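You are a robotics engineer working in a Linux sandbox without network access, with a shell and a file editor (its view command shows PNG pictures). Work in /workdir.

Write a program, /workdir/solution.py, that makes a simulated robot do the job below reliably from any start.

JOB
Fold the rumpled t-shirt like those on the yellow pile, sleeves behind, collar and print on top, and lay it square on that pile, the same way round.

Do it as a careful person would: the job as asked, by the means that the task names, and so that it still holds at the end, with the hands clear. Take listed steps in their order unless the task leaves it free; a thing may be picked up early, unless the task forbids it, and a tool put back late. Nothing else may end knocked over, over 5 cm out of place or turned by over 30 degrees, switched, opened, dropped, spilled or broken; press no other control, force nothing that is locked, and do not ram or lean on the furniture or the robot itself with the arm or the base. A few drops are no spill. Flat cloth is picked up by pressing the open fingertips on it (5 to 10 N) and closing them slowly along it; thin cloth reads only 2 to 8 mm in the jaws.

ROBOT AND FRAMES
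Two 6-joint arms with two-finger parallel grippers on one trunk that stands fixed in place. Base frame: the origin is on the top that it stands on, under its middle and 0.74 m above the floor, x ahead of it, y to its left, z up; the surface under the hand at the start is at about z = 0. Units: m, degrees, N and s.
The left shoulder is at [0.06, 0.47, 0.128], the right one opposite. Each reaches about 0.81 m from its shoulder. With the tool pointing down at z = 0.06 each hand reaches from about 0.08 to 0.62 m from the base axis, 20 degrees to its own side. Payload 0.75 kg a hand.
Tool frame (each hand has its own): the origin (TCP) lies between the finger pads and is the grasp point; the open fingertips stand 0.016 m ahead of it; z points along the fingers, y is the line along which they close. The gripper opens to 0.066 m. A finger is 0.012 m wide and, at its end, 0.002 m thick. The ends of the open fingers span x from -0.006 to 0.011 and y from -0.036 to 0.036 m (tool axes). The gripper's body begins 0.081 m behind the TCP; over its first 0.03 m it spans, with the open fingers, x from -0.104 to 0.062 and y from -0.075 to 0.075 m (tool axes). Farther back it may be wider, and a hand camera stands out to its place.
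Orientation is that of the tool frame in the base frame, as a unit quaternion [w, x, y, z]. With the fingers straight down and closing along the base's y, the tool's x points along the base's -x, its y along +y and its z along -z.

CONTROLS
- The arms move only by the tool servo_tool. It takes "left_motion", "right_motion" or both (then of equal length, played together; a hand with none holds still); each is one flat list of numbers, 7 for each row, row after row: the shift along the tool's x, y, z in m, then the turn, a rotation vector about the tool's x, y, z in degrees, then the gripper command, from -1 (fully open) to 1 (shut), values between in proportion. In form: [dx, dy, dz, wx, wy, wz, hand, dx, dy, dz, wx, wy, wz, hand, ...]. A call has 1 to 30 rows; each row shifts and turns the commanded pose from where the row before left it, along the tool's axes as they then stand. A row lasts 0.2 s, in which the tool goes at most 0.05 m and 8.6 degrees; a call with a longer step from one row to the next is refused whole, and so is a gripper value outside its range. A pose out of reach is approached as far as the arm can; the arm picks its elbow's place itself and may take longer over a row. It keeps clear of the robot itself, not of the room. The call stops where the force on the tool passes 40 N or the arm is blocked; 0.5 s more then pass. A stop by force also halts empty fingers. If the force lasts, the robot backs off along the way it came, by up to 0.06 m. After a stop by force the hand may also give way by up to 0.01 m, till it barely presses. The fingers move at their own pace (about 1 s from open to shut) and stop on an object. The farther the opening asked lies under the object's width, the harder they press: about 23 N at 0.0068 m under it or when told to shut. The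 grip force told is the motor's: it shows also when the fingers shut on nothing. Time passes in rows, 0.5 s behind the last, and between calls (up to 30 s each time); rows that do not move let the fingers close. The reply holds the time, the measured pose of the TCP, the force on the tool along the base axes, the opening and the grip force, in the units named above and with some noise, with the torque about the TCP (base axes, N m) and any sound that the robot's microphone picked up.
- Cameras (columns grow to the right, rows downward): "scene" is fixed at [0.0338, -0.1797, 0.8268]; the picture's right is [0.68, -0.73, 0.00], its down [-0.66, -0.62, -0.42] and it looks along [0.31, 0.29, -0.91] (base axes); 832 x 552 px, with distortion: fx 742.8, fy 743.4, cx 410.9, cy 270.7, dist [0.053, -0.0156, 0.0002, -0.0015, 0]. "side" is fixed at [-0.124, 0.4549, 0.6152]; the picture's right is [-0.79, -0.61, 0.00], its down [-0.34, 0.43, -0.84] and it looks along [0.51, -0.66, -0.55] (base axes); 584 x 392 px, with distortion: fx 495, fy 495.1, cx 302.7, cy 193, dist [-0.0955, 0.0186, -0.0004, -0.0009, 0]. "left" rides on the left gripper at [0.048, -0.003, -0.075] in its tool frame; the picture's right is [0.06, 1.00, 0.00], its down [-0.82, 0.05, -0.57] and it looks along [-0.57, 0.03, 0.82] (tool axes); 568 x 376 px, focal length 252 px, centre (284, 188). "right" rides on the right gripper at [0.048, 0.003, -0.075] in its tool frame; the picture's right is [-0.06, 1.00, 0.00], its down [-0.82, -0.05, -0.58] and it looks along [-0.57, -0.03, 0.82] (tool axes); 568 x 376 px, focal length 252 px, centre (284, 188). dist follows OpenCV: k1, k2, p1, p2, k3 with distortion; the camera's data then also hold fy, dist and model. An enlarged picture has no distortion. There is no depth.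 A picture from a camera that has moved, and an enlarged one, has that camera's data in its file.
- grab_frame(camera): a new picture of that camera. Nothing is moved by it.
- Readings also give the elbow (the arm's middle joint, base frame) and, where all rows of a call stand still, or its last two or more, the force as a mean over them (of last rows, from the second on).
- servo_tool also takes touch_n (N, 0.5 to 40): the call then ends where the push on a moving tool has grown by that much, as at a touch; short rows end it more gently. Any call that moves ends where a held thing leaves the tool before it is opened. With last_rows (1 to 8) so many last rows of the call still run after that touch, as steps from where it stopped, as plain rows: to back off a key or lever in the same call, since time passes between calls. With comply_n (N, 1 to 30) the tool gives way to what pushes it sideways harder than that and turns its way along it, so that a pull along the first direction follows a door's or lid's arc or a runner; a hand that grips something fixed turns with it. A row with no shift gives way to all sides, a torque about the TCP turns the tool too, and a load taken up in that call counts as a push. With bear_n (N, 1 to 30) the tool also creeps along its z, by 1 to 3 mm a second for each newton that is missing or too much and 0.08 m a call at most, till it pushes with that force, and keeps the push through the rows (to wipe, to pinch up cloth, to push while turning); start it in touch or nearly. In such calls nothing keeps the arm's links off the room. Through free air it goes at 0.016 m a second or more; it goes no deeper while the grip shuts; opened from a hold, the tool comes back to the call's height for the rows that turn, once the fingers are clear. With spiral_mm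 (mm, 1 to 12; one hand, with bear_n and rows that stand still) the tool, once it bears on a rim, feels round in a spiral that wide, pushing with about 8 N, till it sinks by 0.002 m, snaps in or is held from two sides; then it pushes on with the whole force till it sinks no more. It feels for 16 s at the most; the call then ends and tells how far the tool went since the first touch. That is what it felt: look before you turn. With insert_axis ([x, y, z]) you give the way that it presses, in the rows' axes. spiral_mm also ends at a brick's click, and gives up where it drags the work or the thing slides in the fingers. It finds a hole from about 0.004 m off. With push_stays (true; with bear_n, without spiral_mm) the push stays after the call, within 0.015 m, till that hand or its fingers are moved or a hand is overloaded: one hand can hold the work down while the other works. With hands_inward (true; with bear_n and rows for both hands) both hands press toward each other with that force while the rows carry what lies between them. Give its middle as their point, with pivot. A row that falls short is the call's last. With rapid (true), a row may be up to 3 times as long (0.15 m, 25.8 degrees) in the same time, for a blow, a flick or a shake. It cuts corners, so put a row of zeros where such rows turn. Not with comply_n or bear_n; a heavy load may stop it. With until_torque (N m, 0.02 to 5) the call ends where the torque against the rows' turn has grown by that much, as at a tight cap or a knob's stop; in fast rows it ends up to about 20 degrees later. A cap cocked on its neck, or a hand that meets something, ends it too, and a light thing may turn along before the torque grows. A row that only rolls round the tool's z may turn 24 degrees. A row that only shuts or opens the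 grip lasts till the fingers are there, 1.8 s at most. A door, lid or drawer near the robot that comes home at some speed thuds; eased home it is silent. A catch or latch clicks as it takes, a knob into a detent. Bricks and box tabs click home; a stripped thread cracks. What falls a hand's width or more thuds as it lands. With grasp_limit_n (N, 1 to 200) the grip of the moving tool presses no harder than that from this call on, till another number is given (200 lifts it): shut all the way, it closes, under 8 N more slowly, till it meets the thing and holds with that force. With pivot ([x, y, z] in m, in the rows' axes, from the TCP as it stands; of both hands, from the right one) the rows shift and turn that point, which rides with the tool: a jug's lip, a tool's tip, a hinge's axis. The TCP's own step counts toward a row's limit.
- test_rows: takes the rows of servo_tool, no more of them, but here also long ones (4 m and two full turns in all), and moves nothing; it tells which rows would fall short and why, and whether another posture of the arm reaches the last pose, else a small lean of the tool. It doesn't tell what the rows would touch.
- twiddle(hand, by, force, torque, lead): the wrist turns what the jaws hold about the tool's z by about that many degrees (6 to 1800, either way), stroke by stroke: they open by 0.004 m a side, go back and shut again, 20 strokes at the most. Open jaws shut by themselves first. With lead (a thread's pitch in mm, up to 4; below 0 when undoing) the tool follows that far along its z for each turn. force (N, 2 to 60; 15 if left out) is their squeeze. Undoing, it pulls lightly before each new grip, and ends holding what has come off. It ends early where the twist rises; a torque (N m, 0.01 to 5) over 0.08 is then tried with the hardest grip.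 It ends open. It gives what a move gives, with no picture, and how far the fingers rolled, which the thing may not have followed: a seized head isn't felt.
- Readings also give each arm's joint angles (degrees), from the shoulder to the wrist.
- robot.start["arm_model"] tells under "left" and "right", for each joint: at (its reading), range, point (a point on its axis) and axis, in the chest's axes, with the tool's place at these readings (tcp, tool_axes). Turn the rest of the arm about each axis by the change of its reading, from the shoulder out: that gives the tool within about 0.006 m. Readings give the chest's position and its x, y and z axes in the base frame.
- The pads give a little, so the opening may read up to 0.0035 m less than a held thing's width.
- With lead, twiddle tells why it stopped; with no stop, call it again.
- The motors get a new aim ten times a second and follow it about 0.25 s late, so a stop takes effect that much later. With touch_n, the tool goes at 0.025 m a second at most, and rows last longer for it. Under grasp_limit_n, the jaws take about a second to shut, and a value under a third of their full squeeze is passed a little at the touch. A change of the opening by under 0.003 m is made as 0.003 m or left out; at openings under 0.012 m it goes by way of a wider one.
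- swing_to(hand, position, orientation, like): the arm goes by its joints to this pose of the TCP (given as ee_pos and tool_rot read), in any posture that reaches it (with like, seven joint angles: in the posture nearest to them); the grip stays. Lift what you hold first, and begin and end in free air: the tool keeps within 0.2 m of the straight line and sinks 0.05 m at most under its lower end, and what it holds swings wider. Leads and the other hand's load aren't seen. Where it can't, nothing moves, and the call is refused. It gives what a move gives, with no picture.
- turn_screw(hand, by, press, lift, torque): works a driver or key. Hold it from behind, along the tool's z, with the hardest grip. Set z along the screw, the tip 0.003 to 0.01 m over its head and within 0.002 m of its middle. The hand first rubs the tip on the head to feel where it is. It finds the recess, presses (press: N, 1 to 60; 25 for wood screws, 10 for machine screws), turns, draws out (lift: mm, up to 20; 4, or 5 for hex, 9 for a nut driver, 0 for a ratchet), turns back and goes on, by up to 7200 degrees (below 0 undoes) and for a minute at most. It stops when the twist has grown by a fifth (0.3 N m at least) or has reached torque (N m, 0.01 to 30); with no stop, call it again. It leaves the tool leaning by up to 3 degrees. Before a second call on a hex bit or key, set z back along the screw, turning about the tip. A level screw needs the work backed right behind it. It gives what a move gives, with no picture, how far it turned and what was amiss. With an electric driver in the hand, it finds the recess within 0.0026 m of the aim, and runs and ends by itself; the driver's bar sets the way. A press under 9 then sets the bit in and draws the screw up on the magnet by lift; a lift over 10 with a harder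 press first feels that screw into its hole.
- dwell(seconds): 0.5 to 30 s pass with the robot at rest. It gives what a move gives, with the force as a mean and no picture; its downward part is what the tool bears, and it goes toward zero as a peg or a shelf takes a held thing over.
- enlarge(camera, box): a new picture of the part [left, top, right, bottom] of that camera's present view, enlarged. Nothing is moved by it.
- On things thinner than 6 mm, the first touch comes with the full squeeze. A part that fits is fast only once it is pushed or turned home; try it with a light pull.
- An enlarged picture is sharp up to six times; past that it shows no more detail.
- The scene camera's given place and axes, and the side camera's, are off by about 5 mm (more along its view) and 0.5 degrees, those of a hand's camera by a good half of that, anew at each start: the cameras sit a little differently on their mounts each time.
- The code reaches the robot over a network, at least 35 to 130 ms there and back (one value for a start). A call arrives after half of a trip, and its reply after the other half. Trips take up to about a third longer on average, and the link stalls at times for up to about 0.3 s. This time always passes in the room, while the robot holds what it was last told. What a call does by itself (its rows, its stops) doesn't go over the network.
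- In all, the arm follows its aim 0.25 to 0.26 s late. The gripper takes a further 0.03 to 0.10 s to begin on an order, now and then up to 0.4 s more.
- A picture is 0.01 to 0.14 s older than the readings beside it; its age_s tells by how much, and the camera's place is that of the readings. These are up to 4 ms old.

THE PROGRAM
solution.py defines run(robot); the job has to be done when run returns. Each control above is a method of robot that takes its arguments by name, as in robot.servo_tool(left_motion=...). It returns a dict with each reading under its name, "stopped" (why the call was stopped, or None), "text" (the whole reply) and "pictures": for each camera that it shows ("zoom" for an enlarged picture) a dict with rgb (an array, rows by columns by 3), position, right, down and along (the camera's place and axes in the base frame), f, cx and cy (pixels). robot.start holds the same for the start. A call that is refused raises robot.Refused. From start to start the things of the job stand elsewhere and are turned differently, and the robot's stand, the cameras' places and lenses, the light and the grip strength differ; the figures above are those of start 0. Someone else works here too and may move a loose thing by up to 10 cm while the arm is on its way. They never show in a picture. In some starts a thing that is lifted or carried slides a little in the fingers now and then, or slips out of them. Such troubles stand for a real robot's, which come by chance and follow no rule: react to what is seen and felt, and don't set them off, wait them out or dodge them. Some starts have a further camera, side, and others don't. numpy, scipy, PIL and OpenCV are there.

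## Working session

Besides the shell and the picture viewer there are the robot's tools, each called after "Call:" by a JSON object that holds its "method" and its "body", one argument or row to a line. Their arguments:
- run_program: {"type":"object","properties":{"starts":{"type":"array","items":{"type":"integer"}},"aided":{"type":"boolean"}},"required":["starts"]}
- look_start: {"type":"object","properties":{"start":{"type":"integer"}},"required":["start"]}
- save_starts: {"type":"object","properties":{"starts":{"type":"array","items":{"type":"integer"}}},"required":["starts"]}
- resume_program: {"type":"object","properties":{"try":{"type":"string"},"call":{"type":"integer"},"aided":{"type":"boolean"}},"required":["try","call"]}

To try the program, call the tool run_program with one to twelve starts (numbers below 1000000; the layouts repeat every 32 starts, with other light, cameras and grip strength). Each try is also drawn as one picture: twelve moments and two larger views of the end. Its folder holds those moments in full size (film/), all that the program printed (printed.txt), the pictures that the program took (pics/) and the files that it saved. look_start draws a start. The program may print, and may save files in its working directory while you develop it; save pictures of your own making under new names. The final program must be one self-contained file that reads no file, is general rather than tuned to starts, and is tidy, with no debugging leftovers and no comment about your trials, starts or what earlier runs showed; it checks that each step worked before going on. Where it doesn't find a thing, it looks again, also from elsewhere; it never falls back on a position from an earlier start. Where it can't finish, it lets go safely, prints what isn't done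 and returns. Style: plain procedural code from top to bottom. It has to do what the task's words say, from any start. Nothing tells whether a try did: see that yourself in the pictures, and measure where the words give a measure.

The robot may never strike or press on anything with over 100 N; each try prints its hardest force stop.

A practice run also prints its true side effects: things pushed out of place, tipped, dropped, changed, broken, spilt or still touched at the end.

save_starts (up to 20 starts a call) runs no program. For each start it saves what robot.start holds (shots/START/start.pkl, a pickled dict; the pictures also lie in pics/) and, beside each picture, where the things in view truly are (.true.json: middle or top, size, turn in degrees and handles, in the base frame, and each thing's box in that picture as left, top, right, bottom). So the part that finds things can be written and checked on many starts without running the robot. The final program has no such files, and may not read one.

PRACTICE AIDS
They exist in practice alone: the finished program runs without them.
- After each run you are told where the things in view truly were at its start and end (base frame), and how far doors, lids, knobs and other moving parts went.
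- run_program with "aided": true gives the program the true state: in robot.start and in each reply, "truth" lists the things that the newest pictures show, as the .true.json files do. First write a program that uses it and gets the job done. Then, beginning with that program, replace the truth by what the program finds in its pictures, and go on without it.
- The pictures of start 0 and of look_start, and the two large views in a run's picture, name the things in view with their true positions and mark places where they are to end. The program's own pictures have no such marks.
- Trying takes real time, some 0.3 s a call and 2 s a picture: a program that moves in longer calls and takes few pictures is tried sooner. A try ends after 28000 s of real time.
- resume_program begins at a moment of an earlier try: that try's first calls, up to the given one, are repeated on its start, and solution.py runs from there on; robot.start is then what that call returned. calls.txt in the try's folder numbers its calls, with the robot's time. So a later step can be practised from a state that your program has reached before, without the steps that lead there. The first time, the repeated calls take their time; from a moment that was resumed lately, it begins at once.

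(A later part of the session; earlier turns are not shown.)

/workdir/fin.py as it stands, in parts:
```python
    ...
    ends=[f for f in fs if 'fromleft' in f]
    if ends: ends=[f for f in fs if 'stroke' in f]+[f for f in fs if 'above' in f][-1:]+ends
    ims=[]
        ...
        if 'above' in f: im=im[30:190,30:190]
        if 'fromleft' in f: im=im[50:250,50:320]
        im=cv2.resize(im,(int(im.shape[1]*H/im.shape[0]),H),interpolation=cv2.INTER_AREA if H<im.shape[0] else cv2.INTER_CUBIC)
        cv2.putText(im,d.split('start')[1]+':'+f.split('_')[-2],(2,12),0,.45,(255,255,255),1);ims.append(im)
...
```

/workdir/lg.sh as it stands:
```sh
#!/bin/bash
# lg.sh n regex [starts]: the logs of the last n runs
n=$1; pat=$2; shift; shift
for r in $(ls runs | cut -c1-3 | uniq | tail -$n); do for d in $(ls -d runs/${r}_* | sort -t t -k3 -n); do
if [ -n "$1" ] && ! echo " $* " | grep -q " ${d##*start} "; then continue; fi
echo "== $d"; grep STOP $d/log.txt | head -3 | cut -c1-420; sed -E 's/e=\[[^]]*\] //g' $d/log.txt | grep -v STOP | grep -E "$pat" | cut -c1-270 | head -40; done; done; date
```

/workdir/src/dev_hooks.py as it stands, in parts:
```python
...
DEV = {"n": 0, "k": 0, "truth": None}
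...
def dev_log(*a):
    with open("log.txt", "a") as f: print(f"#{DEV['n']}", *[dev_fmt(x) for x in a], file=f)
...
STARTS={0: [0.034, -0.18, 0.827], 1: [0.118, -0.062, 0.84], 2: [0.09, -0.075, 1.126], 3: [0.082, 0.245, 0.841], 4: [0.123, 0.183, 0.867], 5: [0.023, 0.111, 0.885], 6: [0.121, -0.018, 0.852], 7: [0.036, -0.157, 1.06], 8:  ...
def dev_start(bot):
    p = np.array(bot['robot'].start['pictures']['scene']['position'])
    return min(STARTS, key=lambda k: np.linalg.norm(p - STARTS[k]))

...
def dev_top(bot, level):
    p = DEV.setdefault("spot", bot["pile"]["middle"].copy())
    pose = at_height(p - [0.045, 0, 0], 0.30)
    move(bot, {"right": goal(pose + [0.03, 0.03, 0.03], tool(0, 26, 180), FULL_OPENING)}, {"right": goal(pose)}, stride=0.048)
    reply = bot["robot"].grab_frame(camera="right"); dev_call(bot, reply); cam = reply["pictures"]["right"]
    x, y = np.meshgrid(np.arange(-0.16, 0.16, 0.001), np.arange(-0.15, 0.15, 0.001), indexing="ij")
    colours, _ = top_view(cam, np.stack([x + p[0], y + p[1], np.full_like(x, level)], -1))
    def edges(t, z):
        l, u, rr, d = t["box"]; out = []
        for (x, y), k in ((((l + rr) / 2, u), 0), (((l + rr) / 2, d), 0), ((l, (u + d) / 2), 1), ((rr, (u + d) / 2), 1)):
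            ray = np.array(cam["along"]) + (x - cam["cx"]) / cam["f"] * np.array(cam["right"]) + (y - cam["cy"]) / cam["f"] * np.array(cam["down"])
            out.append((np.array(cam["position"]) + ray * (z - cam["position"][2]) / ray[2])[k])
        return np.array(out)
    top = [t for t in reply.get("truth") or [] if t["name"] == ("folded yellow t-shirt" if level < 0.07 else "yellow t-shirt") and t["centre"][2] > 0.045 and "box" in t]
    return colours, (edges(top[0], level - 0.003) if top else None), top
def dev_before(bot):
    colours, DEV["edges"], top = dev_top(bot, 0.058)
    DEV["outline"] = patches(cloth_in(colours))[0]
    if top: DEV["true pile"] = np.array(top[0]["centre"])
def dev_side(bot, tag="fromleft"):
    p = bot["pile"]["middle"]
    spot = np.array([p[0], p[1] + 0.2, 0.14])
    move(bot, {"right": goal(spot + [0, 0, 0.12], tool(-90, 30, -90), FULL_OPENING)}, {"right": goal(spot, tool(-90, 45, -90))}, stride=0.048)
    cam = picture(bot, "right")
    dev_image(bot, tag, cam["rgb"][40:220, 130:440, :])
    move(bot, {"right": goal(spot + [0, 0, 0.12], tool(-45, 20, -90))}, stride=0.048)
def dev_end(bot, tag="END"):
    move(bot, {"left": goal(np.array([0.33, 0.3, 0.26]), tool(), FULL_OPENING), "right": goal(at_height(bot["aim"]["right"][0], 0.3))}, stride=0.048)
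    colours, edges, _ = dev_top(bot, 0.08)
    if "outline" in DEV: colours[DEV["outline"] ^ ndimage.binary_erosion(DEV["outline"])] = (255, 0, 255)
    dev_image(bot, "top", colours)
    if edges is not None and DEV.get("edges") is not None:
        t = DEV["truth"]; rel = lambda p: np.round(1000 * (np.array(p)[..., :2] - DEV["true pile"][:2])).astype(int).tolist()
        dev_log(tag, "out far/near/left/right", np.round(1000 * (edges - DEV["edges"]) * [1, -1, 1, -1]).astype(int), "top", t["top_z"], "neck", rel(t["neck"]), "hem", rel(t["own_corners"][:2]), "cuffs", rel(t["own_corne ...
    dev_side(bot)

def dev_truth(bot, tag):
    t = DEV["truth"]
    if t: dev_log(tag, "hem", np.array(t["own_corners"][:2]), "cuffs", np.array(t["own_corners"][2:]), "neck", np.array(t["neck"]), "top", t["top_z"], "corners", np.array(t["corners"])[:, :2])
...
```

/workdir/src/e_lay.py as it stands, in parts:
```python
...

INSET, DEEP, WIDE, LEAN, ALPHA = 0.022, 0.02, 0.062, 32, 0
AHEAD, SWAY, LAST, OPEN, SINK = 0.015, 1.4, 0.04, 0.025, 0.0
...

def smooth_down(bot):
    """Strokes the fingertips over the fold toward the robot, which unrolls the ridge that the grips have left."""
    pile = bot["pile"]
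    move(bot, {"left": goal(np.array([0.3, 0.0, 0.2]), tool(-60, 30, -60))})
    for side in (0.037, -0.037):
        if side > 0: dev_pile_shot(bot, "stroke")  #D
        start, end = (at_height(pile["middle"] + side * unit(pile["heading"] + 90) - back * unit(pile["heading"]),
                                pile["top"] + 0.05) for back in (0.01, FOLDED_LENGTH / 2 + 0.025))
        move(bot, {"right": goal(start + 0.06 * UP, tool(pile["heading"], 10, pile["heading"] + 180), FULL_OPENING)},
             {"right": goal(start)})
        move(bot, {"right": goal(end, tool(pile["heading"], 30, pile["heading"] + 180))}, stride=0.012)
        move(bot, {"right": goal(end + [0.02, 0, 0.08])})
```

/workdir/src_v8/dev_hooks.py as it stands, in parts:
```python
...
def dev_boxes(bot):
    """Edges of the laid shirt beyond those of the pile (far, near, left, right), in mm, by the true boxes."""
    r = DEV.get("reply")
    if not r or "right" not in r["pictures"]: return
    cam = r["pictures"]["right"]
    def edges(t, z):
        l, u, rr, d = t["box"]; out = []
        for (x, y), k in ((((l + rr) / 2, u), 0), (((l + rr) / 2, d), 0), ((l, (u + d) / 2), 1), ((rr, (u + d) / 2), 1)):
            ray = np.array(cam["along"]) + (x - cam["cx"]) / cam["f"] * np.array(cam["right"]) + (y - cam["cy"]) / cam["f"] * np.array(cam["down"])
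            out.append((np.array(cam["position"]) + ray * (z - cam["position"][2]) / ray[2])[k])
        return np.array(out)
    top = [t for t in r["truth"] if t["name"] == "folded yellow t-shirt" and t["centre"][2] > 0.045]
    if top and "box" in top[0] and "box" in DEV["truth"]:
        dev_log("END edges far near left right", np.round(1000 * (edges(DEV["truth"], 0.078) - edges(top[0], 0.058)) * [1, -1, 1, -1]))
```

Call:
{"method": "resume_program", "body": {
  "try": "071_start2",
  "call": 106,
  "aided": true
}}

```text
start 2: the program ran to its end; ended at 184 s after 0 calls; force stops 0; side effects: none; picture: runs/073_start2/film.png
truly, at the start (base frame, m): yellow t-shirt middle [0.337, 0.16, 0.023], its own corners (two of the hem, then the upper outer ends) [[0.423, 0.192, 0.002], [0.345, 0.24, 0.015], [0.27, 0.24, 0.011], [0.386, 0.064, 0.001]], the middle of its top edge [0.226, 0.179, 0.015], 24% lying open; folded white t-shirt middle [0.323, 0.557, 0.071], turned -91.0 degrees; caddy cross wall middle [0.455, -0.663, 0.037], turned 0.0 degrees; folded white t-shirt middle [0.324, 0.554, 0.05], turned -90.0 degrees; folded yellow t-shirt middle [0.303, -0.265, 0.051], turned -90.0 degrees; folded white t-shirt middle [0.322, 0.549, 0.03], turned -89.0 degrees; folded yellow t-shirt middle [0.303, -0.271, 0.03], turned -89.0 degrees; caddy cross wall middle [0.455, -0.701, 0.037], turned 0.0 degrees; folded yellow t-shirt middle [0.308, -0.266, 0.01], turned -91.0 degrees; marker plate middle [0.335, -0.69, 0.008], turned -90.0 degrees; folded white t-shirt middle [0.328, 0.555, 0.01], turned -91.0 degrees; cross wall holder middle [0.455, -0.72, 0.008], turned -90.0 degrees; pink memo block middle [0.245, -0.73, 0.039], turned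 -90.0 degrees
truly, at the end (base frame, m): yellow t-shirt middle [0.281, 0.038, 0.013], its own corners (two of the hem, then the upper outer ends) [[0.182, 0.07, 0.002], [0.186, -0.021, 0.005], [0.26, 0.011, 0.019], [0.259, 0.06, 0.021]], the middle of its top edge [0.191, 0.038, 0.002], 28% lying open; folded white t-shirt middle [0.323, 0.557, 0.071], turned -91.0 degrees; folded white t-shirt middle [0.324, 0.554, 0.05], turned -90.0 degrees; folded yellow t-shirt middle [0.303, -0.265, 0.051], turned -90.0 degrees; folded white t-shirt middle [0.322, 0.549, 0.03], turned -89.0 degrees; folded yellow t-shirt middle [0.303, -0.271, 0.03], turned -89.0 degrees; folded white t-shirt middle [0.328, 0.555, 0.01], turned -91.0 degrees; folded yellow t-shirt middle [0.308, -0.266, 0.01], turned -91.0 degrees; caddy cross wall middle [0.455, -0.663, 0.037], turned 0.0 degrees; marker plate middle [0.335, -0.69, 0.008], turned -90.0 degrees; caddy cross wall middle [0.455, -0.701, 0.037], turned 0.0 degrees; pink memo block middle [0.245, -0.73, 0.039], turned -90.0 degrees; cross wall holder middle [0.455, -0.72, 0.008], turned -90.0 degrees
ALPHA=28,DEEP=0.022
KeyError('scene') dev_resume
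```

```bash
cd /workdir; ./lg.sh 2 'VARIANT|pinch|END|Setback|Error'; ./multi.py last2 'marks|top|fromleft' 260
```

```text
== runs/072_start2
#0 VARIANT ALPHA=0
KeyError: 'scene'
== runs/073_start2
#0 VARIANT ALPHA=28,DEEP=0.022
KeyError: 'scene'
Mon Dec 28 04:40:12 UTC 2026Traceback (most recent call last):
  File "/workdir/./multi.py", line 23, in <module>
    rows=[np.hstack(r) for r in rows if r];w=max(r.shape[1] for r in rows)
                                             ~~~^^^^^^^^^^^^^^^^^^^^^^^^^^
ValueError: max() iterable argument is empty
```

View /workdir/v/a.png

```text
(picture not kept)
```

```bash
cd /workdir; python3 - <<'E'
s=open('/workdir/src/dev_hooks.py').read()
s=s.replace('''def dev_start(bot):
''','''def dev_start(bot):
    if "START" in globals(): return START
''')
open('/workdir/src/dev_hooks.py','w').write(s)
E
printf 'START=2,ALPHA=0\nSTART=2,ALPHA=28,DEEP=0.022\nSTART=2,ALPHA=28,DEEP=0.012\n' > variants.txt; ./mk.sh exp16.txt
```

```text
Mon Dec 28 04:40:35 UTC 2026
```

Call:
{"method": "resume_program", "body": {
  "try": "071_start2",
  "call": 106,
  "aided": true
}}

```text
start 2: the program ran to its end; ended at 229 s after 24 calls; force stops 0; side effects: none; picture: runs/074_start2/film.png
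truly, at the start (base frame, m): yellow t-shirt middle [0.337, 0.16, 0.023], its own corners (two of the hem, then the upper outer ends) [[0.423, 0.192, 0.002], [0.345, 0.24, 0.015], [0.27, 0.24, 0.011], [0.386, 0.064, 0.001]], the middle of its top edge [0.226, 0.179, 0.015], 24% lying open; folded white t-shirt middle [0.323, 0.557, 0.071], turned -91.0 degrees; caddy cross wall middle [0.455, -0.663, 0.037], turned 0.0 degrees; folded white t-shirt middle [0.324, 0.554, 0.05], turned -90.0 degrees; folded yellow t-shirt middle [0.303, -0.265, 0.051], turned -90.0 degrees; folded white t-shirt middle [0.322, 0.549, 0.03], turned -89.0 degrees; folded yellow t-shirt middle [0.303, -0.271, 0.03], turned -89.0 degrees; caddy cross wall middle [0.455, -0.701, 0.037], turned 0.0 degrees; folded yellow t-shirt middle [0.308, -0.266, 0.01], turned -91.0 degrees; marker plate middle [0.335, -0.69, 0.008], turned -90.0 degrees; folded white t-shirt middle [0.328, 0.555, 0.01], turned -91.0 degrees; cross wall holder middle [0.455, -0.72, 0.008], turned -90.0 degrees; pink memo block middle [0.245, -0.73, 0.039], turned -90.0 degrees
truly, at the end (base frame, m): yellow t-shirt middle [0.29, -0.263, 0.08], its own corners (two of the hem, then the upper outer ends) [[0.36, -0.246, 0.07], [0.358, -0.324, 0.07], [0.326, -0.284, 0.076], [0.328, -0.247, 0.072]], the middle of its top edge [0.384, -0.274, 0.063], 23% lying open; folded yellow t-shirt middle [0.293, -0.26, 0.051], turned -90.0 degrees; folded yellow t-shirt middle [0.294, -0.267, 0.03], turned -88.0 degrees; folded yellow t-shirt middle [0.3, -0.261, 0.01], turned -91.0 degrees; folded white t-shirt middle [0.323, 0.557, 0.071], turned -91.0 degrees; folded white t-shirt middle [0.324, 0.554, 0.05], turned -90.0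 degrees; folded white t-shirt middle [0.322, 0.549, 0.03], turned -89.0 degrees; folded white t-shirt middle [0.328, 0.555, 0.01], turned -91.0 degrees
START=2,ALPHA=0
```

Call:
{"method": "resume_program", "body": {
  "try": "071_start2",
  "call": 106,
  "aided": true
}}

```text
start 2: the program ran to its end; ended at 230 s after 25 calls; force stops 0; side effects: none; picture: runs/075_start2/film.png
truly, at the start (base frame, m): yellow t-shirt middle [0.337, 0.16, 0.023], its own corners (two of the hem, then the upper outer ends) [[0.423, 0.192, 0.002], [0.345, 0.24, 0.015], [0.27, 0.24, 0.011], [0.386, 0.064, 0.001]], the middle of its top edge [0.226, 0.179, 0.015], 24% lying open; folded white t-shirt middle [0.323, 0.557, 0.071], turned -91.0 degrees; caddy cross wall middle [0.455, -0.663, 0.037], turned 0.0 degrees; folded white t-shirt middle [0.324, 0.554, 0.05], turned -90.0 degrees; folded yellow t-shirt middle [0.303, -0.265, 0.051], turned -90.0 degrees; folded white t-shirt middle [0.322, 0.549, 0.03], turned -89.0 degrees; folded yellow t-shirt middle [0.303, -0.271, 0.03], turned -89.0 degrees; caddy cross wall middle [0.455, -0.701, 0.037], turned 0.0 degrees; folded yellow t-shirt middle [0.308, -0.266, 0.01], turned -91.0 degrees; marker plate middle [0.335, -0.69, 0.008], turned -90.0 degrees; folded white t-shirt middle [0.328, 0.555, 0.01], turned -91.0 degrees; cross wall holder middle [0.455, -0.72, 0.008], turned -90.0 degrees; pink memo block middle [0.245, -0.73, 0.039], turned -90.0 degrees
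truly, at the end (base frame, m): yellow t-shirt middle [0.305, -0.267, 0.076], its own corners (two of the hem, then the upper outer ends) [[0.383, -0.227, 0.083], [0.382, -0.342, 0.065], [0.346, -0.286, 0.071], [0.332, -0.249, 0.073]], the middle of its top edge [0.403, -0.266, 0.059], 28% lying open; folded yellow t-shirt middle [0.303, -0.265, 0.051], turned -90.0 degrees; folded yellow t-shirt middle [0.303, -0.271, 0.03], turned -89.0 degrees; folded yellow t-shirt middle [0.308, -0.266, 0.01], turned -91.0 degrees; folded white t-shirt middle [0.323, 0.557, 0.071], turned -91.0 degrees; folded white t-shirt middle [0.324, 0.554, 0.05], turned -90.0 degrees; folded white t-shirt middle [0.322, 0.549, 0.03], turned -89.0 degrees; folded white t-shirt middle [0.328, 0.555, 0.01], turned -91.0 degrees
START=2,ALPHA=28,DEEP=0.022
```

```bash
cd /workdir; ./lg.sh 2 'VARIANT|pinch|END|Setback|Error'; ./multi.py last2 'marks|top|fromleft' 260
```

```text
== runs/074_start2
#0 VARIANT START=2,ALPHA=0
#12 pinch t=198.5 l: p=[0.3506, 0.1092, 0.025] miss=[-0.0014, 0.0002] Fz=7.4 gap=0.0073; r: p=[0.3408, -0.0379, 0.0201] miss=[-0.0012, 0.0011] Fz=9.0 gap=0.007;
== runs/075_start2
#0 VARIANT START=2,ALPHA=28,DEEP=0.022
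#13 pinch t=198.9 l: p=[0.3482, 0.11, 0.0299] miss=[-0.0018, 0.001] Fz=5.0 gap=0.0079; r: p=[0.3414, -0.0351, 0.0303] miss=[-0.0006, -0.0001] Fz=3.9 gap=0.0081;
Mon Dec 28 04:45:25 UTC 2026
```

View /workdir/v/a.png

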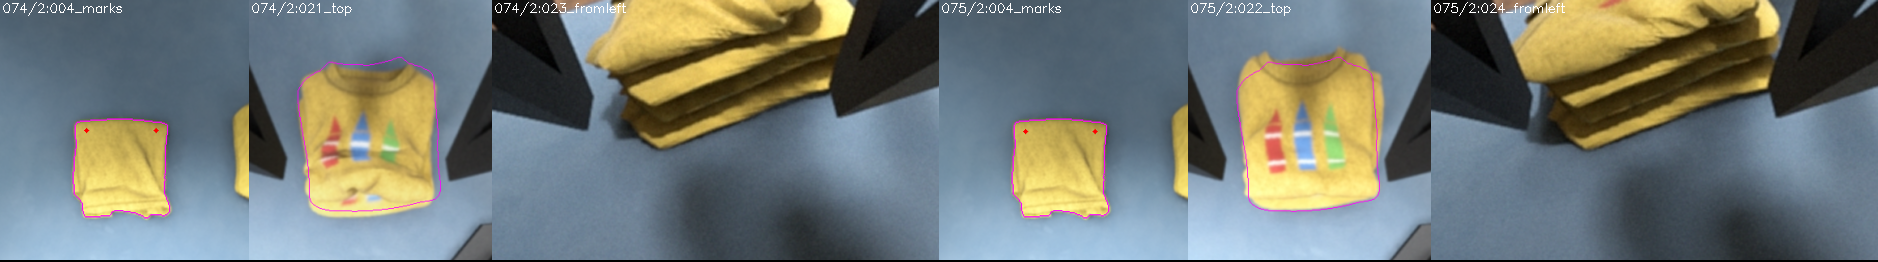

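```bash
cd /workdir; python3 - <<'E'
s=open('/workdir/src/dev_hooks.py').read()
s=s.replace('cam["rgb"][40:220, 130:440, :]','cam["rgb"][135:305, 135:435, :]')
s=s.replace(''' and t["centre"][2] > 0.045 and "box" in t]
''',''' and t["centre"][2] > 0.045]
    if top and "box" not in top[0]: dev_log("KEYS", list(top[0])); top[0]["box"] = top[0].get("boxes", {}).get("right", [0, 0, 1, 1])
''')
s=s.replace("    if edges is not None and DEV.get(\"edges\") is not None:","    dev_truth(bot, 'raw')\n    if edges is not None and DEV.get(\"edges\") is not None:")
open('/workdir/src/dev_hooks.py','w').write(s)
s=open('/workdir/src/e_lay.py').read()
s=s.replace("0.022, 0.02, 0.062, 32, 0","0.022, 0.022, 0.062, 32, 28")
open('/workdir/src/e_lay.py','w').write(s)
E
grep -n "grab_frame" runs/071_start6/calls.txt | tail -8; grep -n "grab_frame" runs/071_start22/calls.txt | tail -7
printf 'START=6\nSTART=22\n' > variants.txt; ./mk.sh exp16.txt
```

```text
96:96 152.2 s grab_frame
99:99 155.0 s grab_frame
103:103 163.5 s grab_frame
106:106 168.4 s grab_frame
108:108 172.0 s grab_frame
109:109 172.1 s grab_frame
131:131 213.3 s grab_frame
133:133 216.4 s grab_frame
108:108 179.4 s grab_frame
112:112 187.5 s grab_frame
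115:115 192.2 s grab_frame
117:117 196.1 s grab_frame
118:118 196.2 s grab_frame
140:140 243.1 s grab_frame
142:142 246.3 s grab_frame
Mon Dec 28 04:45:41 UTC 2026
```

Call:
{"method": "resume_program", "body": {
  "try": "071_start6",
  "call": 105,
  "aided": true
}}

```text
start 6: the program ran to its end; ended at 220 s after 27 calls; force stops 0; side effects: none; picture: runs/076_start6/film.png
truly, at the start (base frame, m): yellow t-shirt middle [0.313, 0.099, 0.023], its own corners (two of the hem, then the upper outer ends) [[0.398, 0.133, 0.002], [0.319, 0.18, 0.015], [0.244, 0.177, 0.011], [0.364, 0.005, 0.001]], the middle of its top edge [0.202, 0.115, 0.015], 24% lying open; folded white t-shirt middle [0.323, 0.457, 0.071], turned -91.0 degrees; folded white t-shirt middle [0.324, 0.454, 0.05], turned -90.0 degrees; folded yellow t-shirt middle [0.303, -0.365, 0.051], turned -90.0 degrees; folded white t-shirt middle [0.322, 0.449, 0.03], turned -89.0 degrees; folded yellow t-shirt middle [0.303, -0.371, 0.03], turned -89.0 degrees; folded yellow t-shirt middle [0.308, -0.366, 0.01], turned -91.0 degrees; folded white t-shirt middle [0.328, 0.455, 0.01], turned -91.0 degrees
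truly, at the end (base frame, m): yellow t-shirt middle [0.303, -0.352, 0.079], its own corners (two of the hem, then the upper outer ends) [[0.369, -0.287, 0.062], [0.352, -0.395, 0.074], [0.326, -0.351, 0.075], [0.352, -0.311, 0.076]], the middle of its top edge [0.407, -0.368, 0.053], 27% lying open; folded white t-shirt middle [0.323, 0.457, 0.071], turned -91.0 degrees; folded white t-shirt middle [0.324, 0.454, 0.05], turned -90.0 degrees; folded white t-shirt middle [0.322, 0.449, 0.03], turned -89.0 degrees; folded yellow t-shirt middle [0.3, -0.363, 0.051], turned -91.0 degrees; folded white t-shirt middle [0.328, 0.455, 0.01], turned -91.0 degrees; folded yellow t-shirt middle [0.302, -0.371, 0.03], turned -89.0 degrees; folded yellow t-shirt middle [0.308, -0.365, 0.01], turned -92.0 degrees
START=6
```

Call:
{"method": "resume_program", "body": {
  "try": "071_start22",
  "call": 114,
  "aided": true
}}

```text
start 22: the program ran to its end; ended at 244 s after 26 calls; force stops 0; side effects: none; picture: runs/077_start22/film.png
truly, at the start (base frame, m): yellow t-shirt middle [0.291, 0.158, 0.023], its own corners (two of the hem, then the upper outer ends) [[0.364, 0.212, 0.002], [0.276, 0.238, 0.015], [0.204, 0.217, 0.011], [0.364, 0.079, 0.001]], the middle of its top edge [0.179, 0.146, 0.015], 24% lying open; caddy cross wall middle [0.405, -0.663, 0.037], turned 0.0 degrees; caddy cross wall middle [0.405, -0.701, 0.037], turned 0.0 degrees; folded yellow t-shirt middle [0.253, -0.265, 0.051], turned -90.0 degrees; folded yellow t-shirt middle [0.253, -0.271, 0.03], turned -89.0 degrees; folded yellow t-shirt middle [0.258, -0.266, 0.01], turned -91.0 degrees; marker plate middle [0.285, -0.69, 0.008], turned -90.0 degrees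; cross wall holder middle [0.405, -0.72, 0.008], turned -90.0 degrees; folded white t-shirt middle [0.273, 0.557, 0.071], turned -91.0 degrees; folded white t-shirt middle [0.274, 0.554, 0.05], turned -90.0 degrees; folded white t-shirt middle [0.272, 0.549, 0.03], turned -89.0 degrees; folded white t-shirt middle [0.278, 0.555, 0.01], turned -91.0 degrees
truly, at the end (base frame, m): yellow t-shirt middle [0.238, -0.27, 0.078], its own corners (two of the hem, then the upper outer ends) [[0.339, -0.221, 0.068], [0.312, -0.343, 0.065], [0.267, -0.293, 0.086], [0.263, -0.278, 0.066]], the middle of its top edge [0.33, -0.27, 0.066], 24% lying open; folded yellow t-shirt middle [0.253, -0.265, 0.051], turned -90.0 degrees; folded yellow t-shirt middle [0.253, -0.271, 0.03], turned -89.0 degrees; folded yellow t-shirt middle [0.258, -0.266, 0.01], turned -91.0 degrees; folded white t-shirt middle [0.273, 0.557, 0.071], turned -91.0 degrees; folded white t-shirt middle [0.274, 0.554, 0.05], turned -90.0 degrees; folded white t-shirt middle [0.272, 0.549, 0.03], turned -89.0 degrees; folded white t-shirt middle [0.278, 0.555, 0.01], turned -91.0 degrees
START=22
```

```bash
cd /workdir; ./lg.sh 2 'VARIANT|pinch|END|raw|KEYS|Setback|Error|station'; ./multi.py last2 'marks|top|fromleft' 240
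```

```text
== runs/076_start6
#0 VARIANT START=6
#2 KEYS [name centre size yaw tilt foot_top_z]
#15 pinch t=187.1 l: p=[0.3599, 0.0653, 0.0176] miss=[0.0009, 0.0003] Fz=5.0 gap=0.0064; r: p=[0.373, -0.0826, 0.0281] miss=[-0.0005, -0.0014] Fz=5.2 gap=0.0074;
#16 station {left=[0.3721, -0.2409, 0.2501] right=[0.4231, -0.3613, 0.2797]} 12.0000 [0.0, 0.0137, 0.0]
#16 station {left=[0.3707, -0.2446, 0.2237] right=[0.4239, -0.3639, 0.2558]} 13.0000 [0.0, 0.0137, 0.0]
#16 station {left=[0.3366, -0.2631, 0.2002] right=[0.3813, -0.3854, 0.226]} 10.5000 [0.0, 0.0137, 0.0]
#16 station {left=[0.3049, -0.2759, 0.174] right=[0.3431, -0.4, 0.1946]} 8.5000 [0.0, 0.0137, 0.0]
#16 station {left=[0.2778, -0.2859, 0.1479] right=[0.3097, -0.4113, 0.162]} 6.0000 [0.0, 0.0137, 0.0]
#16 station {left=[0.254, -0.2922, 0.1214] right=[0.2807, -0.4185, 0.1292]} 3.5000 [0.0, 0.0137, 0.0]
#16 station {left=[0.2367, -0.296, 0.0978] right=[0.2587, -0.4225, 0.0978]} 0.0000 [0.0, 0.0137, 0.0]
#24 KEYS [name centre corners top_z own_corners lies_open neck]
#24 raw hem [[0.369, -0.287, 0.062], [0.352, -0.395, 0.074]] cuffs [[0.326, -0.351, 0.075], [0.352, -0.311, 0.076]] neck [0.407, -0.368, 0.053] top 0.1120 corners [[0.234, -0.279], [0.225, -0.429], [0.408, -0.418], [0.392, -0.274]]
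#24 END out far/near/left/right [13, -13, 19, -19] top 0.1120 neck [104 -3] hem [[66 78] [49 -30]] cuffs [[23 14] [49 54]] mid [0 13]
== runs/077_start22
#0 VARIANT START=22
#2 KEYS [name centre size yaw tilt foot_top_z]
#14 pinch t=207.7 l: p=[0.3495, 0.0821, 0.0263] miss=[0.0008, 0.0] Fz=5.3 gap=0.0078; r: p=[0.3618, -0.0517, 0.0207] miss=[-0.0023, -0.0007] Fz=4.9 gap=0.0062;
#15 station {left=[0.3661, -0.2084, 0.2771] right=[0.3701, -0.3307, 0.2771]} 0.0000 [0.0, 0.0, 0.0]
#15 station {left=[0.3661, -0.2084, 0.2521] right=[0.3701, -0.3307, 0.2521]} 0.0000 [0.0, 0.0, 0.0]
#15 station {left=[0.32, -0.2084, 0.2218] right=[0.324, -0.3307, 0.2218]} 0.0000 [0.0, 0.0, 0.0]
#15 station {left=[0.2802, -0.2084, 0.1904] right=[0.2842, -0.3307, 0.1904]} 0.0000 [0.0, 0.0, 0.0]
#15 station {left=[0.2467, -0.2084, 0.1588] right=[0.2507, -0.3307, 0.1588]} 0.0000 [0.0, 0.0, 0.0]
#15 station {left=[0.2173, -0.2084, 0.127] right=[0.2213, -0.3307, 0.127]} 0.0000 [0.0, 0.0, 0.0]
#15 station {left=[0.1961, -0.2084, 0.0978] right=[0.2001, -0.3307, 0.0978]} 0.0000 [0.0, 0.0, 0.0]
#23 KEYS [name centre corners top_z own_corners lies_open neck]
#23 raw hem [[0.339, -0.221, 0.068], [0.312, -0.343, 0.065]] cuffs [[0.267, -0.293, 0.086], [0.263, -0.278, 0.066]] neck [0.33, -0.27, 0.066] top 0.1020 corners [[0.154, -0.33], [0.328, -0.345], [0.344, -0.22], [0.168, -0.186]]
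#23 END out far/near/left/right [14, -14, 26, -26] top 0.1020 neck [77 -5] hem [[86 44] [59 -78]] cuffs [[14 -28] [10 -13]] mid [-15 -5]
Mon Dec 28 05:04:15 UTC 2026
```

View /workdir/v/a.png

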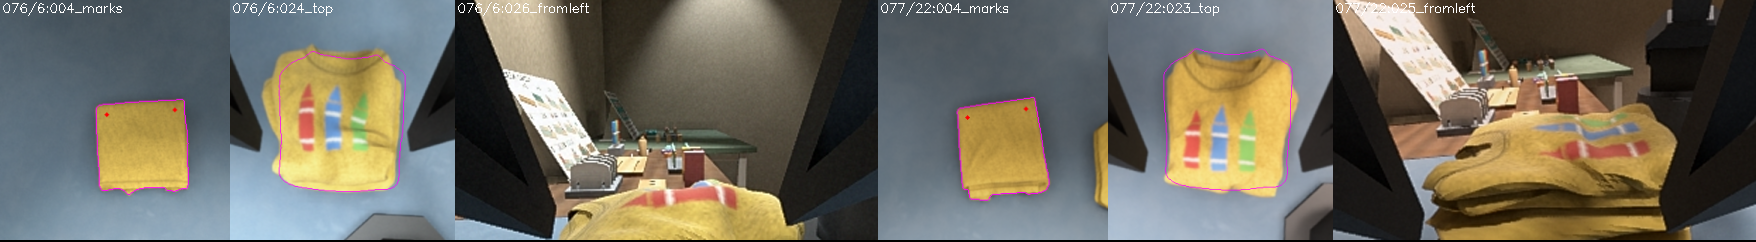

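```bash
cd /workdir; python3 - <<'E'
s=open('/workdir/src/dev_hooks.py').read()
s=s.replace('cam["rgb"][135:305, 135:435, :]','cam["rgb"][75:235, 150:420, :]')
a=s.index('    def edges(t, z):'); b=s.index('def dev_before')
s=s[:a]+'''    top = [t for t in reply.get("truth") or [] if t["name"] == "folded yellow t-shirt" and t["centre"][2] > 0.045]
    return colours, top
'''+s[b:]
s=s.replace('colours, DEV["edges"], top = dev_top','colours, top = dev_top').replace('colours, edges, _ = dev_top','colours, _ = dev_top')
s=s.replace("    dev_truth(bot, 'raw')\n    if edges is not None and DEV.get(\"edges\") is not None:",'    if "true pile" in DEV:')
s=s.replace('''"out far/near/left/right", np.round(1000 * (edges - DEV["edges"]) * [1, -1, 1, -1]).astype(int), "top"''','"top"').replace('''"mid", rel(t["centre"]))''','''"mid", rel(t["centre"]), "corners", rel(t["corners"]))''')
open('/workdir/src/dev_hooks.py','w').write(s)
s=open('/workdir/src/e_lay.py').read()
s=s[:s.index('def smooth_down')].rstrip()+"\n"
open('/workdir/src/e_lay.py','w').write(s)
s=open('/workdir/fin.py').read()
s=s.replace("ends=[f for f in fs if 'stroke' in f]+[f for f in fs if 'above' in f][-1:]+ends","ends=[f for f in fs if '_top' in f]+ends").replace("        if 'fromleft' in f: im=im[50:250,50:320]\n","        if '_top' in f: im=im[25:295,15:285]\n")
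open('/workdir/fin.py','w').write(s)
E
sed -i '/smooth_down/d' src/exp9.txt; ./mk.sh exp9.txt
```

```text
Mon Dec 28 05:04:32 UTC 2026
```

Call:
{"method": "run_program", "body": {
  "starts": [1,3,4,7,8,9,13,21,30],
  "aided": true
}}

```text
start 1: the program ran to its end; ended at 236 s after 156 calls; force stops 0; side effects: none; picture: runs/078_start1/film.png
truly, at the start (base frame, m): yellow t-shirt middle [0.313, 0.096, 0.023], its own corners (two of the hem, then the upper outer ends) [[0.404, 0.09, 0.002], [0.353, 0.166, 0.015], [0.285, 0.197, 0.011], [0.318, -0.011, 0.001]], the middle of its top edge [0.22, 0.159, 0.015], 24% lying open; folded yellow t-shirt middle [0.303, -0.315, 0.051], turned -90.0 degrees; folded yellow t-shirt middle [0.303, -0.321, 0.03], turned -89.0 degrees; folded white t-shirt middle [0.323, 0.507, 0.071], turned -91.0 degrees; folded yellow t-shirt middle [0.308, -0.316, 0.01], turned -91.0 degrees; folded white t-shirt middle [0.324, 0.504, 0.05], turned -90.0 degrees; folded white t-shirt middle [0.322, 0.499, 0.03], turned -89.0 degrees; folded white t-shirt middle [0.328, 0.505, 0.01], turned -91.0 degrees
truly, at the end (base frame, m): yellow t-shirt middle [0.317, -0.313, 0.078], its own corners (two of the hem, then the upper outer ends) [[0.383, -0.288, 0.066], [0.368, -0.351, 0.072], [0.357, -0.329, 0.079], [0.341, -0.306, 0.076]], the middle of its top edge [0.408, -0.333, 0.038], 25% lying open; folded white t-shirt middle [0.323, 0.507, 0.071], turned -91.0 degrees; folded yellow t-shirt middle [0.3, -0.313, 0.051], turned -90.0 degrees; folded white t-shirt middle [0.324, 0.504, 0.05], turned -90.0 degrees; folded white t-shirt middle [0.322, 0.499, 0.03], turned -89.0 degrees; folded yellow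 t-shirt middle [0.3, -0.32, 0.03], turned -89.0 degrees; folded yellow t-shirt middle [0.306, -0.314, 0.01], turned -91.0 degrees; folded white t-shirt middle [0.328, 0.505, 0.01], turned -91.0 degrees

start 3: the program ran to its end; ended at 205 s after 131 calls; force stops 0; side effects: none; picture: runs/078_start3/film.png
truly, at the start (base frame, m): yellow t-shirt middle [0.351, 0.094, 0.023], its own corners (two of the hem, then the upper outer ends) [[0.442, 0.082, 0.002], [0.396, 0.161, 0.015], [0.329, 0.196, 0.011], [0.35, -0.014, 0.001]], the middle of its top edge [0.262, 0.162, 0.015], 24% lying open; folded yellow t-shirt middle [0.303, -0.315, 0.051], turned -90.0 degrees; folded yellow t-shirt middle [0.303, -0.321, 0.03], turned -89.0 degrees; folded yellow t-shirt middle [0.308, -0.316, 0.01], turned -91.0 degrees; folded white t-shirt middle [0.323, 0.507, 0.071], turned -91.0 degrees; folded white t-shirt middle [0.324, 0.504, 0.05], turned -90.0 degrees; folded white t-shirt middle [0.322, 0.499, 0.03], turned -89.0 degrees; folded white t-shirt middle [0.328, 0.505, 0.01], turned -91.0 degrees
truly, at the end (base frame, m): yellow t-shirt middle [0.307, -0.329, 0.076], its own corners (two of the hem, then the upper outer ends) [[0.371, -0.257, 0.073], [0.357, -0.395, 0.065], [0.353, -0.336, 0.065], [0.333, -0.326, 0.067]], the middle of its top edge [0.411, -0.352, 0.052], 27% lying open; folded white t-shirt middle [0.323, 0.507, 0.071], turned -91.0 degrees; folded yellow t-shirt middle [0.302, -0.315, 0.051], turned -90.0 degrees; folded white t-shirt middle [0.324, 0.504, 0.05], turned -90.0 degrees; folded white t-shirt middle [0.322, 0.499, 0.03], turned -89.0 degrees; folded yellow t-shirt middle [0.302, -0.321, 0.03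], turned -89.0 degrees; folded yellow t-shirt middle [0.308, -0.316, 0.01], turned -91.0 degrees; folded white t-shirt middle [0.328, 0.505, 0.01], turned -91.0 degrees

start 4: the program ran to its end; ended at 228 s after 132 calls; force stops 0; side effects: none; picture: runs/078_start4/film.png
truly, at the start (base frame, m): yellow t-shirt middle [0.261, 0.073, 0.023], its own corners (two of the hem, then the upper outer ends) [[0.343, 0.111, 0.002], [0.262, 0.153, 0.015], [0.187, 0.146, 0.011], [0.317, -0.019, 0.001]], the middle of its top edge [0.149, 0.082, 0.015], 24% lying open; folded white t-shirt middle [0.323, 0.507, 0.071], turned -91.0 degrees; folded white t-shirt middle [0.324, 0.504, 0.05], turned -90.0 degrees; folded white t-shirt middle [0.322, 0.499, 0.03], turned -89.0 degrees; folded white t-shirt middle [0.328, 0.505, 0.01], turned -91.0 degrees; folded yellow t-shirt middle [0.303, -0.315, 0.051], turned -90.0 degrees; folded yellow t-shirt middle [0.303, -0.321, 0.03], turned -89.0 degrees; folded yellow t-shirt middle [0.308, -0.316, 0.01], turned -91.0 degrees
truly, at the end (base frame, m): yellow t-shirt middle [0.299, -0.318, 0.082], its own corners (two of the hem, then the upper outer ends) [[0.368, -0.283, 0.075], [0.385, -0.356, 0.077], [0.357, -0.336, 0.08], [0.311, -0.31, 0.083]], the middle of its top edge [0.403, -0.307, 0.068], 22% lying open; folded yellow t-shirt middle [0.303, -0.315, 0.051], turned -90.0 degrees; folded white t-shirt middle [0.323, 0.507, 0.071], turned -91.0 degrees; folded white t-shirt middle [0.324, 0.504, 0.05], turned -90.0 degrees; folded yellow t-shirt middle [0.303, -0.321, 0.03], turned -89.0 degrees; folded white t-shirt middle [0.322, 0.499, 0.03], turned -89.0 degrees; folded yellow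 t-shirt middle [0.308, -0.316, 0.01], turned -91.0 degrees; folded white t-shirt middle [0.328, 0.505, 0.01], turned -91.0 degrees

start 7: the program ran to its end; ended at 199 s after 123 calls; force stops 0; side effects: none; picture: runs/078_start7/film.png
truly, at the start (base frame, m): yellow t-shirt middle [0.313, 0.035, 0.023], its own corners (two of the hem, then the upper outer ends) [[0.403, 0.046, 0.002], [0.339, 0.111, 0.015], [0.266, 0.128, 0.011], [0.338, -0.07, 0.001]], the middle of its top edge [0.21, 0.079, 0.015], 24% lying open; folded white t-shirt middle [0.273, 0.507, 0.071], turned -91.0 degrees; folded yellow t-shirt middle [0.253, -0.315, 0.051], turned -90.0 degrees; folded white t-shirt middle [0.274, 0.504, 0.05], turned -90.0 degrees; folded yellow t-shirt middle [0.253, -0.321, 0.03], turned -89.0 degrees; folded white t-shirt middle [0.272, 0.499, 0.03], turned -89.0 degrees; folded yellow t-shirt middle [0.258, -0.316, 0.01], turned -91.0 degrees; caddy cross wall middle [0.405, -0.713, 0.037], turned 0.0 degrees; folded white t-shirt middle [0.278, 0.505, 0.01], turned -91.0 degrees; caddy cross wall middle [0.405, -0.751, 0.037], turned 0.0 degrees; marker plate middle [0.285, -0.74, 0.008], turned -90.0 degrees; cross wall holder middle [0.405, -0.77, 0.008], turned -90.0 degrees; pink memo block middle [0.195, -0.78, 0.039], turned -90.0 degrees
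truly, at the end (base frame, m): yellow t-shirt middle [0.237, -0.325, 0.078], its own corners (two of the hem, then the upper outer ends) [[0.301, -0.303, 0.069], [0.321, -0.391, 0.066], [0.249, -0.315, 0.082], [0.268, -0.318, 0.079]], the middle of its top edge [0.338, -0.362, 0.063], 26% lying open; folded white t-shirt middle [0.273, 0.507, 0.071], turned -91.0 degrees; folded yellow t-shirt middle [0.25, -0.313, 0.051], turned -90.0 degrees; folded white t-shirt middle [0.274, 0.504, 0.05], turned -90.0 degrees; folded white t-shirt middle [0.272, 0.499, 0.03], turned -89.0 degrees; folded yellow t-shirt middle [0.251, -0.32, 0.03], turned -89.0 degrees; folded yellow t-shirt middle [0.257, -0.314, 0.01], turned -92.0 degrees; folded white t-shirt middle [0.278, 0.505, 0.01], turned -91.0 degrees

start 8: the program ran to its end; ended at 63 s after 48 calls; force stops 0; side effects: none; picture: runs/078_start8/film.png
truly, at the start (base frame, m): yellow t-shirt middle [0.334, 0.12, 0.023], its own corners (two of the hem, then the upper outer ends) [[0.42, 0.151, 0.002], [0.343, 0.2, 0.015], [0.268, 0.201, 0.011], [0.382, 0.024, 0.001]], the middle of its top edge [0.224, 0.14, 0.015], 24% lying open; folded yellow t-shirt middle [0.303, -0.315, 0.051], turned -90.0 degrees; folded white t-shirt middle [0.323, 0.507, 0.071], turned -91.0 degrees; folded white t-shirt middle [0.324, 0.504, 0.05], turned -90.0 degrees; folded yellow t-shirt middle [0.303, -0.321, 0.03], turned -89.0 degrees; folded white t-shirt middle [0.322, 0.499, 0.03], turned -89.0 degrees; folded yellow t-shirt middle [0.308, -0.316, 0.01], turned -91.0 degrees; folded white t-shirt middle [0.328, 0.505, 0.01], turned -91.0 degrees
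truly, at the end (base frame, m): yellow t-shirt middle [0.341, 0.023, 0.009], its own corners (two of the hem, then the upper outer ends) [[0.483, 0.152, 0.002], [0.191, 0.124, 0.002], [0.133, 0.001, 0.002], [0.538, 0.013, 0.005]], the middle of its top edge [0.331, -0.054, 0.006], 52% lying open; folded yellow t-shirt middle [0.303, -0.315, 0.051], turned -90.0 degrees; folded yellow t-shirt middle [0.303, -0.321, 0.03], turned -89.0 degrees; folded yellow t-shirt middle [0.308, -0.316, 0.01], turned -91.0 degrees
Setback('the cuffs could not be pinched') lay_face_down

start 9: the program ran to its end; ended at 212 s after 127 calls; force stops 0; side effects: none; picture: runs/078_start9/film.png
truly, at the start (base frame, m): yellow t-shirt middle [0.292, 0.055, 0.023], its own corners (two of the hem, then the upper outer ends) [[0.383, 0.062, 0.002], [0.322, 0.13, 0.015], [0.25, 0.151, 0.011], [0.312, -0.05, 0.001]], the middle of its top edge [0.191, 0.104, 0.015], 24% lying open; folded yellow t-shirt middle [0.303, -0.365, 0.051], turned -90.0 degrees; folded yellow t-shirt middle [0.303, -0.371, 0.03], turned -89.0 degrees; folded white t-shirt middle [0.323, 0.457, 0.071], turned -91.0 degrees; folded yellow t-shirt middle [0.308, -0.366, 0.01], turned -91.0 degrees; folded white t-shirt middle [0.324, 0.454, 0.05], turned -90.0 degrees; folded white t-shirt middle [0.322, 0.449, 0.03], turned -89.0 degrees; folded white t-shirt middle [0.328, 0.455, 0.01], turned -91.0 degrees
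truly, at the end (base frame, m): yellow t-shirt middle [0.279, -0.356, 0.078], its own corners (two of the hem, then the upper outer ends) [[0.356, -0.313, 0.072], [0.34, -0.385, 0.068], [0.314, -0.356, 0.08], [0.314, -0.343, 0.083]], the middle of its top edge [0.391, -0.357, 0.063], 26% lying open; folded white t-shirt middle [0.323, 0.457, 0.071], turned -91.0 degrees; folded white t-shirt middle [0.324, 0.454, 0.05], turned -90.0 degrees; folded white t-shirt middle [0.322, 0.449, 0.03], turned -89.0 degrees; folded yellow t-shirt middle [0.303, -0.365, 0.051], turned -90.0 degrees; folded white t-shirt middle [0.328, 0.455, 0.01], turned -91.0 degrees; folded yellow t-shirt middle [0.303, -0.371, 0.03], turned -89.0 degrees; folded yellow t-shirt middle [0.308, -0.366, 0.01], turned -91.0 degrees

start 13: the program ran to its end; ended at 310 s after 227 calls; force stops 0; side effects: none; picture: runs/078_start13/film.png
truly, at the start (base frame, m): yellow t-shirt middle [0.321, 0.117, 0.023], its own corners (two of the hem, then the upper outer ends) [[0.394, 0.172, 0.002], [0.306, 0.197, 0.015], [0.234, 0.175, 0.011], [0.394, 0.039, 0.001]], the middle of its top edge [0.209, 0.105, 0.015], 24% lying open; folded white t-shirt middle [0.323, 0.507, 0.071], turned -91.0 degrees; folded white t-shirt middle [0.323, 0.504, 0.05], turned -90.0 degrees; folded white t-shirt middle [0.322, 0.499, 0.03], turned -89.0 degrees; folded yellow t-shirt middle [0.303, -0.315, 0.051], turned -90.0 degrees; folded white t-shirt middle [0.327, 0.506, 0.01], turned -91.0 degrees; folded yellow t-shirt middle [0.303, -0.321, 0.03], turned -89.0 degrees; folded yellow t-shirt middle [0.308, -0.315, 0.01], turned -91.0 degrees
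truly, at the end (base frame, m): yellow t-shirt middle [0.3, -0.32, 0.083], its own corners (two of the hem, then the upper outer ends) [[0.368, -0.296, 0.067], [0.362, -0.386, 0.064], [0.348, -0.297, 0.094], [0.323, -0.322, 0.071]], the middle of its top edge [0.403, -0.302, 0.059], 23% lying open; folded yellow t-shirt middle [0.3, -0.315, 0.051], turned -91.0 degrees; folded white t-shirt middle [0.323, 0.507, 0.071], turned -91.0 degrees; folded yellow t-shirt middle [0.301, -0.32, 0.03], turned -89.0 degrees; folded white t-shirt middle [0.323, 0.504, 0.05], turned -90.0 degrees; folded white t-shirt middle [0.322, 0.499, 0.03], turned -89.0 degrees; folded yellow t-shirt middle [0.307, -0.315, 0.01], turned -92.0 degrees; folded white t-shirt middle [0.327, 0.506, 0.01], turned -91.0 degrees

start 21: the program ran to its end; ended at 220 s after 133 calls; force stops 0; side effects: none; picture: runs/078_start21/film.png
truly, at the start (base frame, m): yellow t-shirt middle [0.274, 0.03, 0.023], its own corners (two of the hem, then the upper outer ends) [[0.365, 0.025, 0.002], [0.314, 0.101, 0.015], [0.245, 0.13, 0.011], [0.28, -0.077, 0.001]], the middle of its top edge [0.18, 0.092, 0.015], 24% lying open; folded yellow t-shirt middle [0.303, -0.365, 0.051], turned -90.0 degrees; folded yellow t-shirt middle [0.303, -0.371, 0.03], turned -89.0 degrees; folded white t-shirt middle [0.323, 0.457, 0.071], turned -91.0 degrees; folded yellow t-shirt middle [0.308, -0.366, 0.01], turned -91.0 degrees; folded white t-shirt middle [0.324, 0.454, 0.05], turned -90.0 degrees; folded white t-shirt middle [0.322, 0.449, 0.03], turned -89.0 degrees; folded white t-shirt middle [0.328, 0.455, 0.01], turned -91.0 degrees
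truly, at the end (base frame, m): yellow t-shirt middle [0.278, -0.355, 0.079], its own corners (two of the hem, then the upper outer ends) [[0.355, -0.338, 0.067], [0.366, -0.405, 0.073], [0.332, -0.347, 0.082], [0.284, -0.371, 0.066]], the middle of its top edge [0.377, -0.329, 0.08], 24% lying open; folded white t-shirt middle [0.323, 0.457, 0.071], turned -91.0 degrees; folded white t-shirt middle [0.324, 0.454, 0.05], turned -90.0 degrees; folded yellow t-shirt middle [0.303, -0.365, 0.051], turned -90.0 degrees; folded white t-shirt middle [0.322, 0.449, 0.03], turned -89.0 degrees; folded yellow t-shirt middle [0.303, -0.371, 0.03], turned -89.0 degrees; folded white t-shirt middle [0.328, 0.455, 0.01], turned -91.0 degrees; folded yellow t-shirt middle [0.308, -0.366, 0.01], turned -91.0 degrees

start 30: the program ran to its end; ended at 228 s after 133 calls; force stops 0; side effects: none; picture: runs/078_start30/film.png
truly, at the start (base frame, m): yellow t-shirt middle [0.333, 0.052, 0.023], its own corners (two of the hem, then the upper outer ends) [[0.423, 0.056, 0.002], [0.365, 0.126, 0.015], [0.293, 0.149, 0.011], [0.349, -0.054, 0.001]], the middle of its top edge [0.233, 0.104, 0.015], 24% lying open; folded yellow t-shirt middle [0.303, -0.315, 0.051], turned -90.0 degrees; folded yellow t-shirt middle [0.303, -0.321, 0.03], turned -89.0 degrees; folded white t-shirt middle [0.323, 0.507, 0.071], turned -91.0 degrees; folded yellow t-shirt middle [0.308, -0.316, 0.01], turned -91.0 degrees; folded white t-shirt middle [0.324, 0.504, 0.05], turned -90.0 degrees; folded white t-shirt middle [0.322, 0.499, 0.03], turned -89.0 degrees; folded white t-shirt middle [0.328, 0.505, 0.01], turned -91.0 degrees
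truly, at the end (base frame, m): yellow t-shirt middle [0.28, -0.324, 0.078], its own corners (two of the hem, then the upper outer ends) [[0.37, -0.291, 0.07], [0.353, -0.395, 0.066], [0.3, -0.351, 0.068], [0.316, -0.308, 0.072]], the middle of its top edge [0.374, -0.352, 0.063], 24% lying open; folded white t-shirt middle [0.323, 0.507, 0.071], turned -91.0 degrees; folded yellow t-shirt middle [0.303, -0.315, 0.051], turned -90.0 degrees; folded white t-shirt middle [0.324, 0.504, 0.05], turned -90.0 degrees; folded white t-shirt middle [0.322, 0.499, 0.03], turned -89.0 degrees; folded yellow t-shirt middle [0.302, -0.321, 0.03], turned -89.0 degrees; folded yellow t-shirt middle [0.308, -0.316, 0.01], turned -91.0 degrees; folded white t-shirt middle [0.328, 0.505, 0.01], turned -91.0 degrees
```

```bash
cd /workdir; ./lg.sh 1 'END|Setback:|Error'; ./fin.py last 190
```

```text
== runs/078_start1
#153 END top 0.1030 neck [105 -18] hem [[80 27] [65 -36]] cuffs [[54 -14] [38 9]] mid [14 2] corners [[-79 -63] [112 -82] [111 71] [-56 82]]
== runs/078_start3
#128 END top 0.1040 neck [108 -37] hem [[68 58] [54 -80]] cuffs [[50 -21] [30 -11]] mid [4 -14] corners [[-73 -88] [88 -103] [116 30] [-54 72]]
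== runs/078_start4
#129 END top 0.1140 neck [100 8] hem [[65 32] [82 -41]] cuffs [[54 -21] [8 5]] mid [-4 -3] corners [[-77 -71] [93 -75] [83 55] [-77 79]]
== runs/078_start7
#120 END top 0.1070 neck [85 -47] hem [[48 12] [68 -76]] cuffs [[-4 0] [15 -3]] mid [-16 -10] corners [[-98 -86] [84 -96] [76 41] [-67 84]]
== runs/078_start8
<run_path>.Setback: the cuffs could not be pinched
== runs/078_start9
#124 END top 0.1130 neck [88 8] hem [[53 52] [37 -20]] cuffs [[11 9] [11 22]] mid [-24 9] corners [[-83 92] [-90 -73] [84 -57] [94 58]]
== runs/078_start13
#224 END top 0.1160 neck [100 13] hem [[65 19] [59 -71]] cuffs [[45 18] [20 -7]] mid [-3 -5] corners [[-71 -74] [92 -80] [99 39] [-65 81]]
== runs/078_start21
#130 END top 0.1060 neck [74 36] hem [[52 27] [63 -40]] cuffs [[29 18] [-19 -6]] mid [-25 10] corners [[-99 92] [-86 -74] [76 -50] [67 64]]
== runs/078_start30
#130 END top 0.1050 neck [71 -37] hem [[67 24] [50 -80]] cuffs [[-3 -36] [13 7]] mid [-23 -9] corners [[-96 -73] [56 -101] [86 37] [-87 80]]
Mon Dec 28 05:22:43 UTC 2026
```

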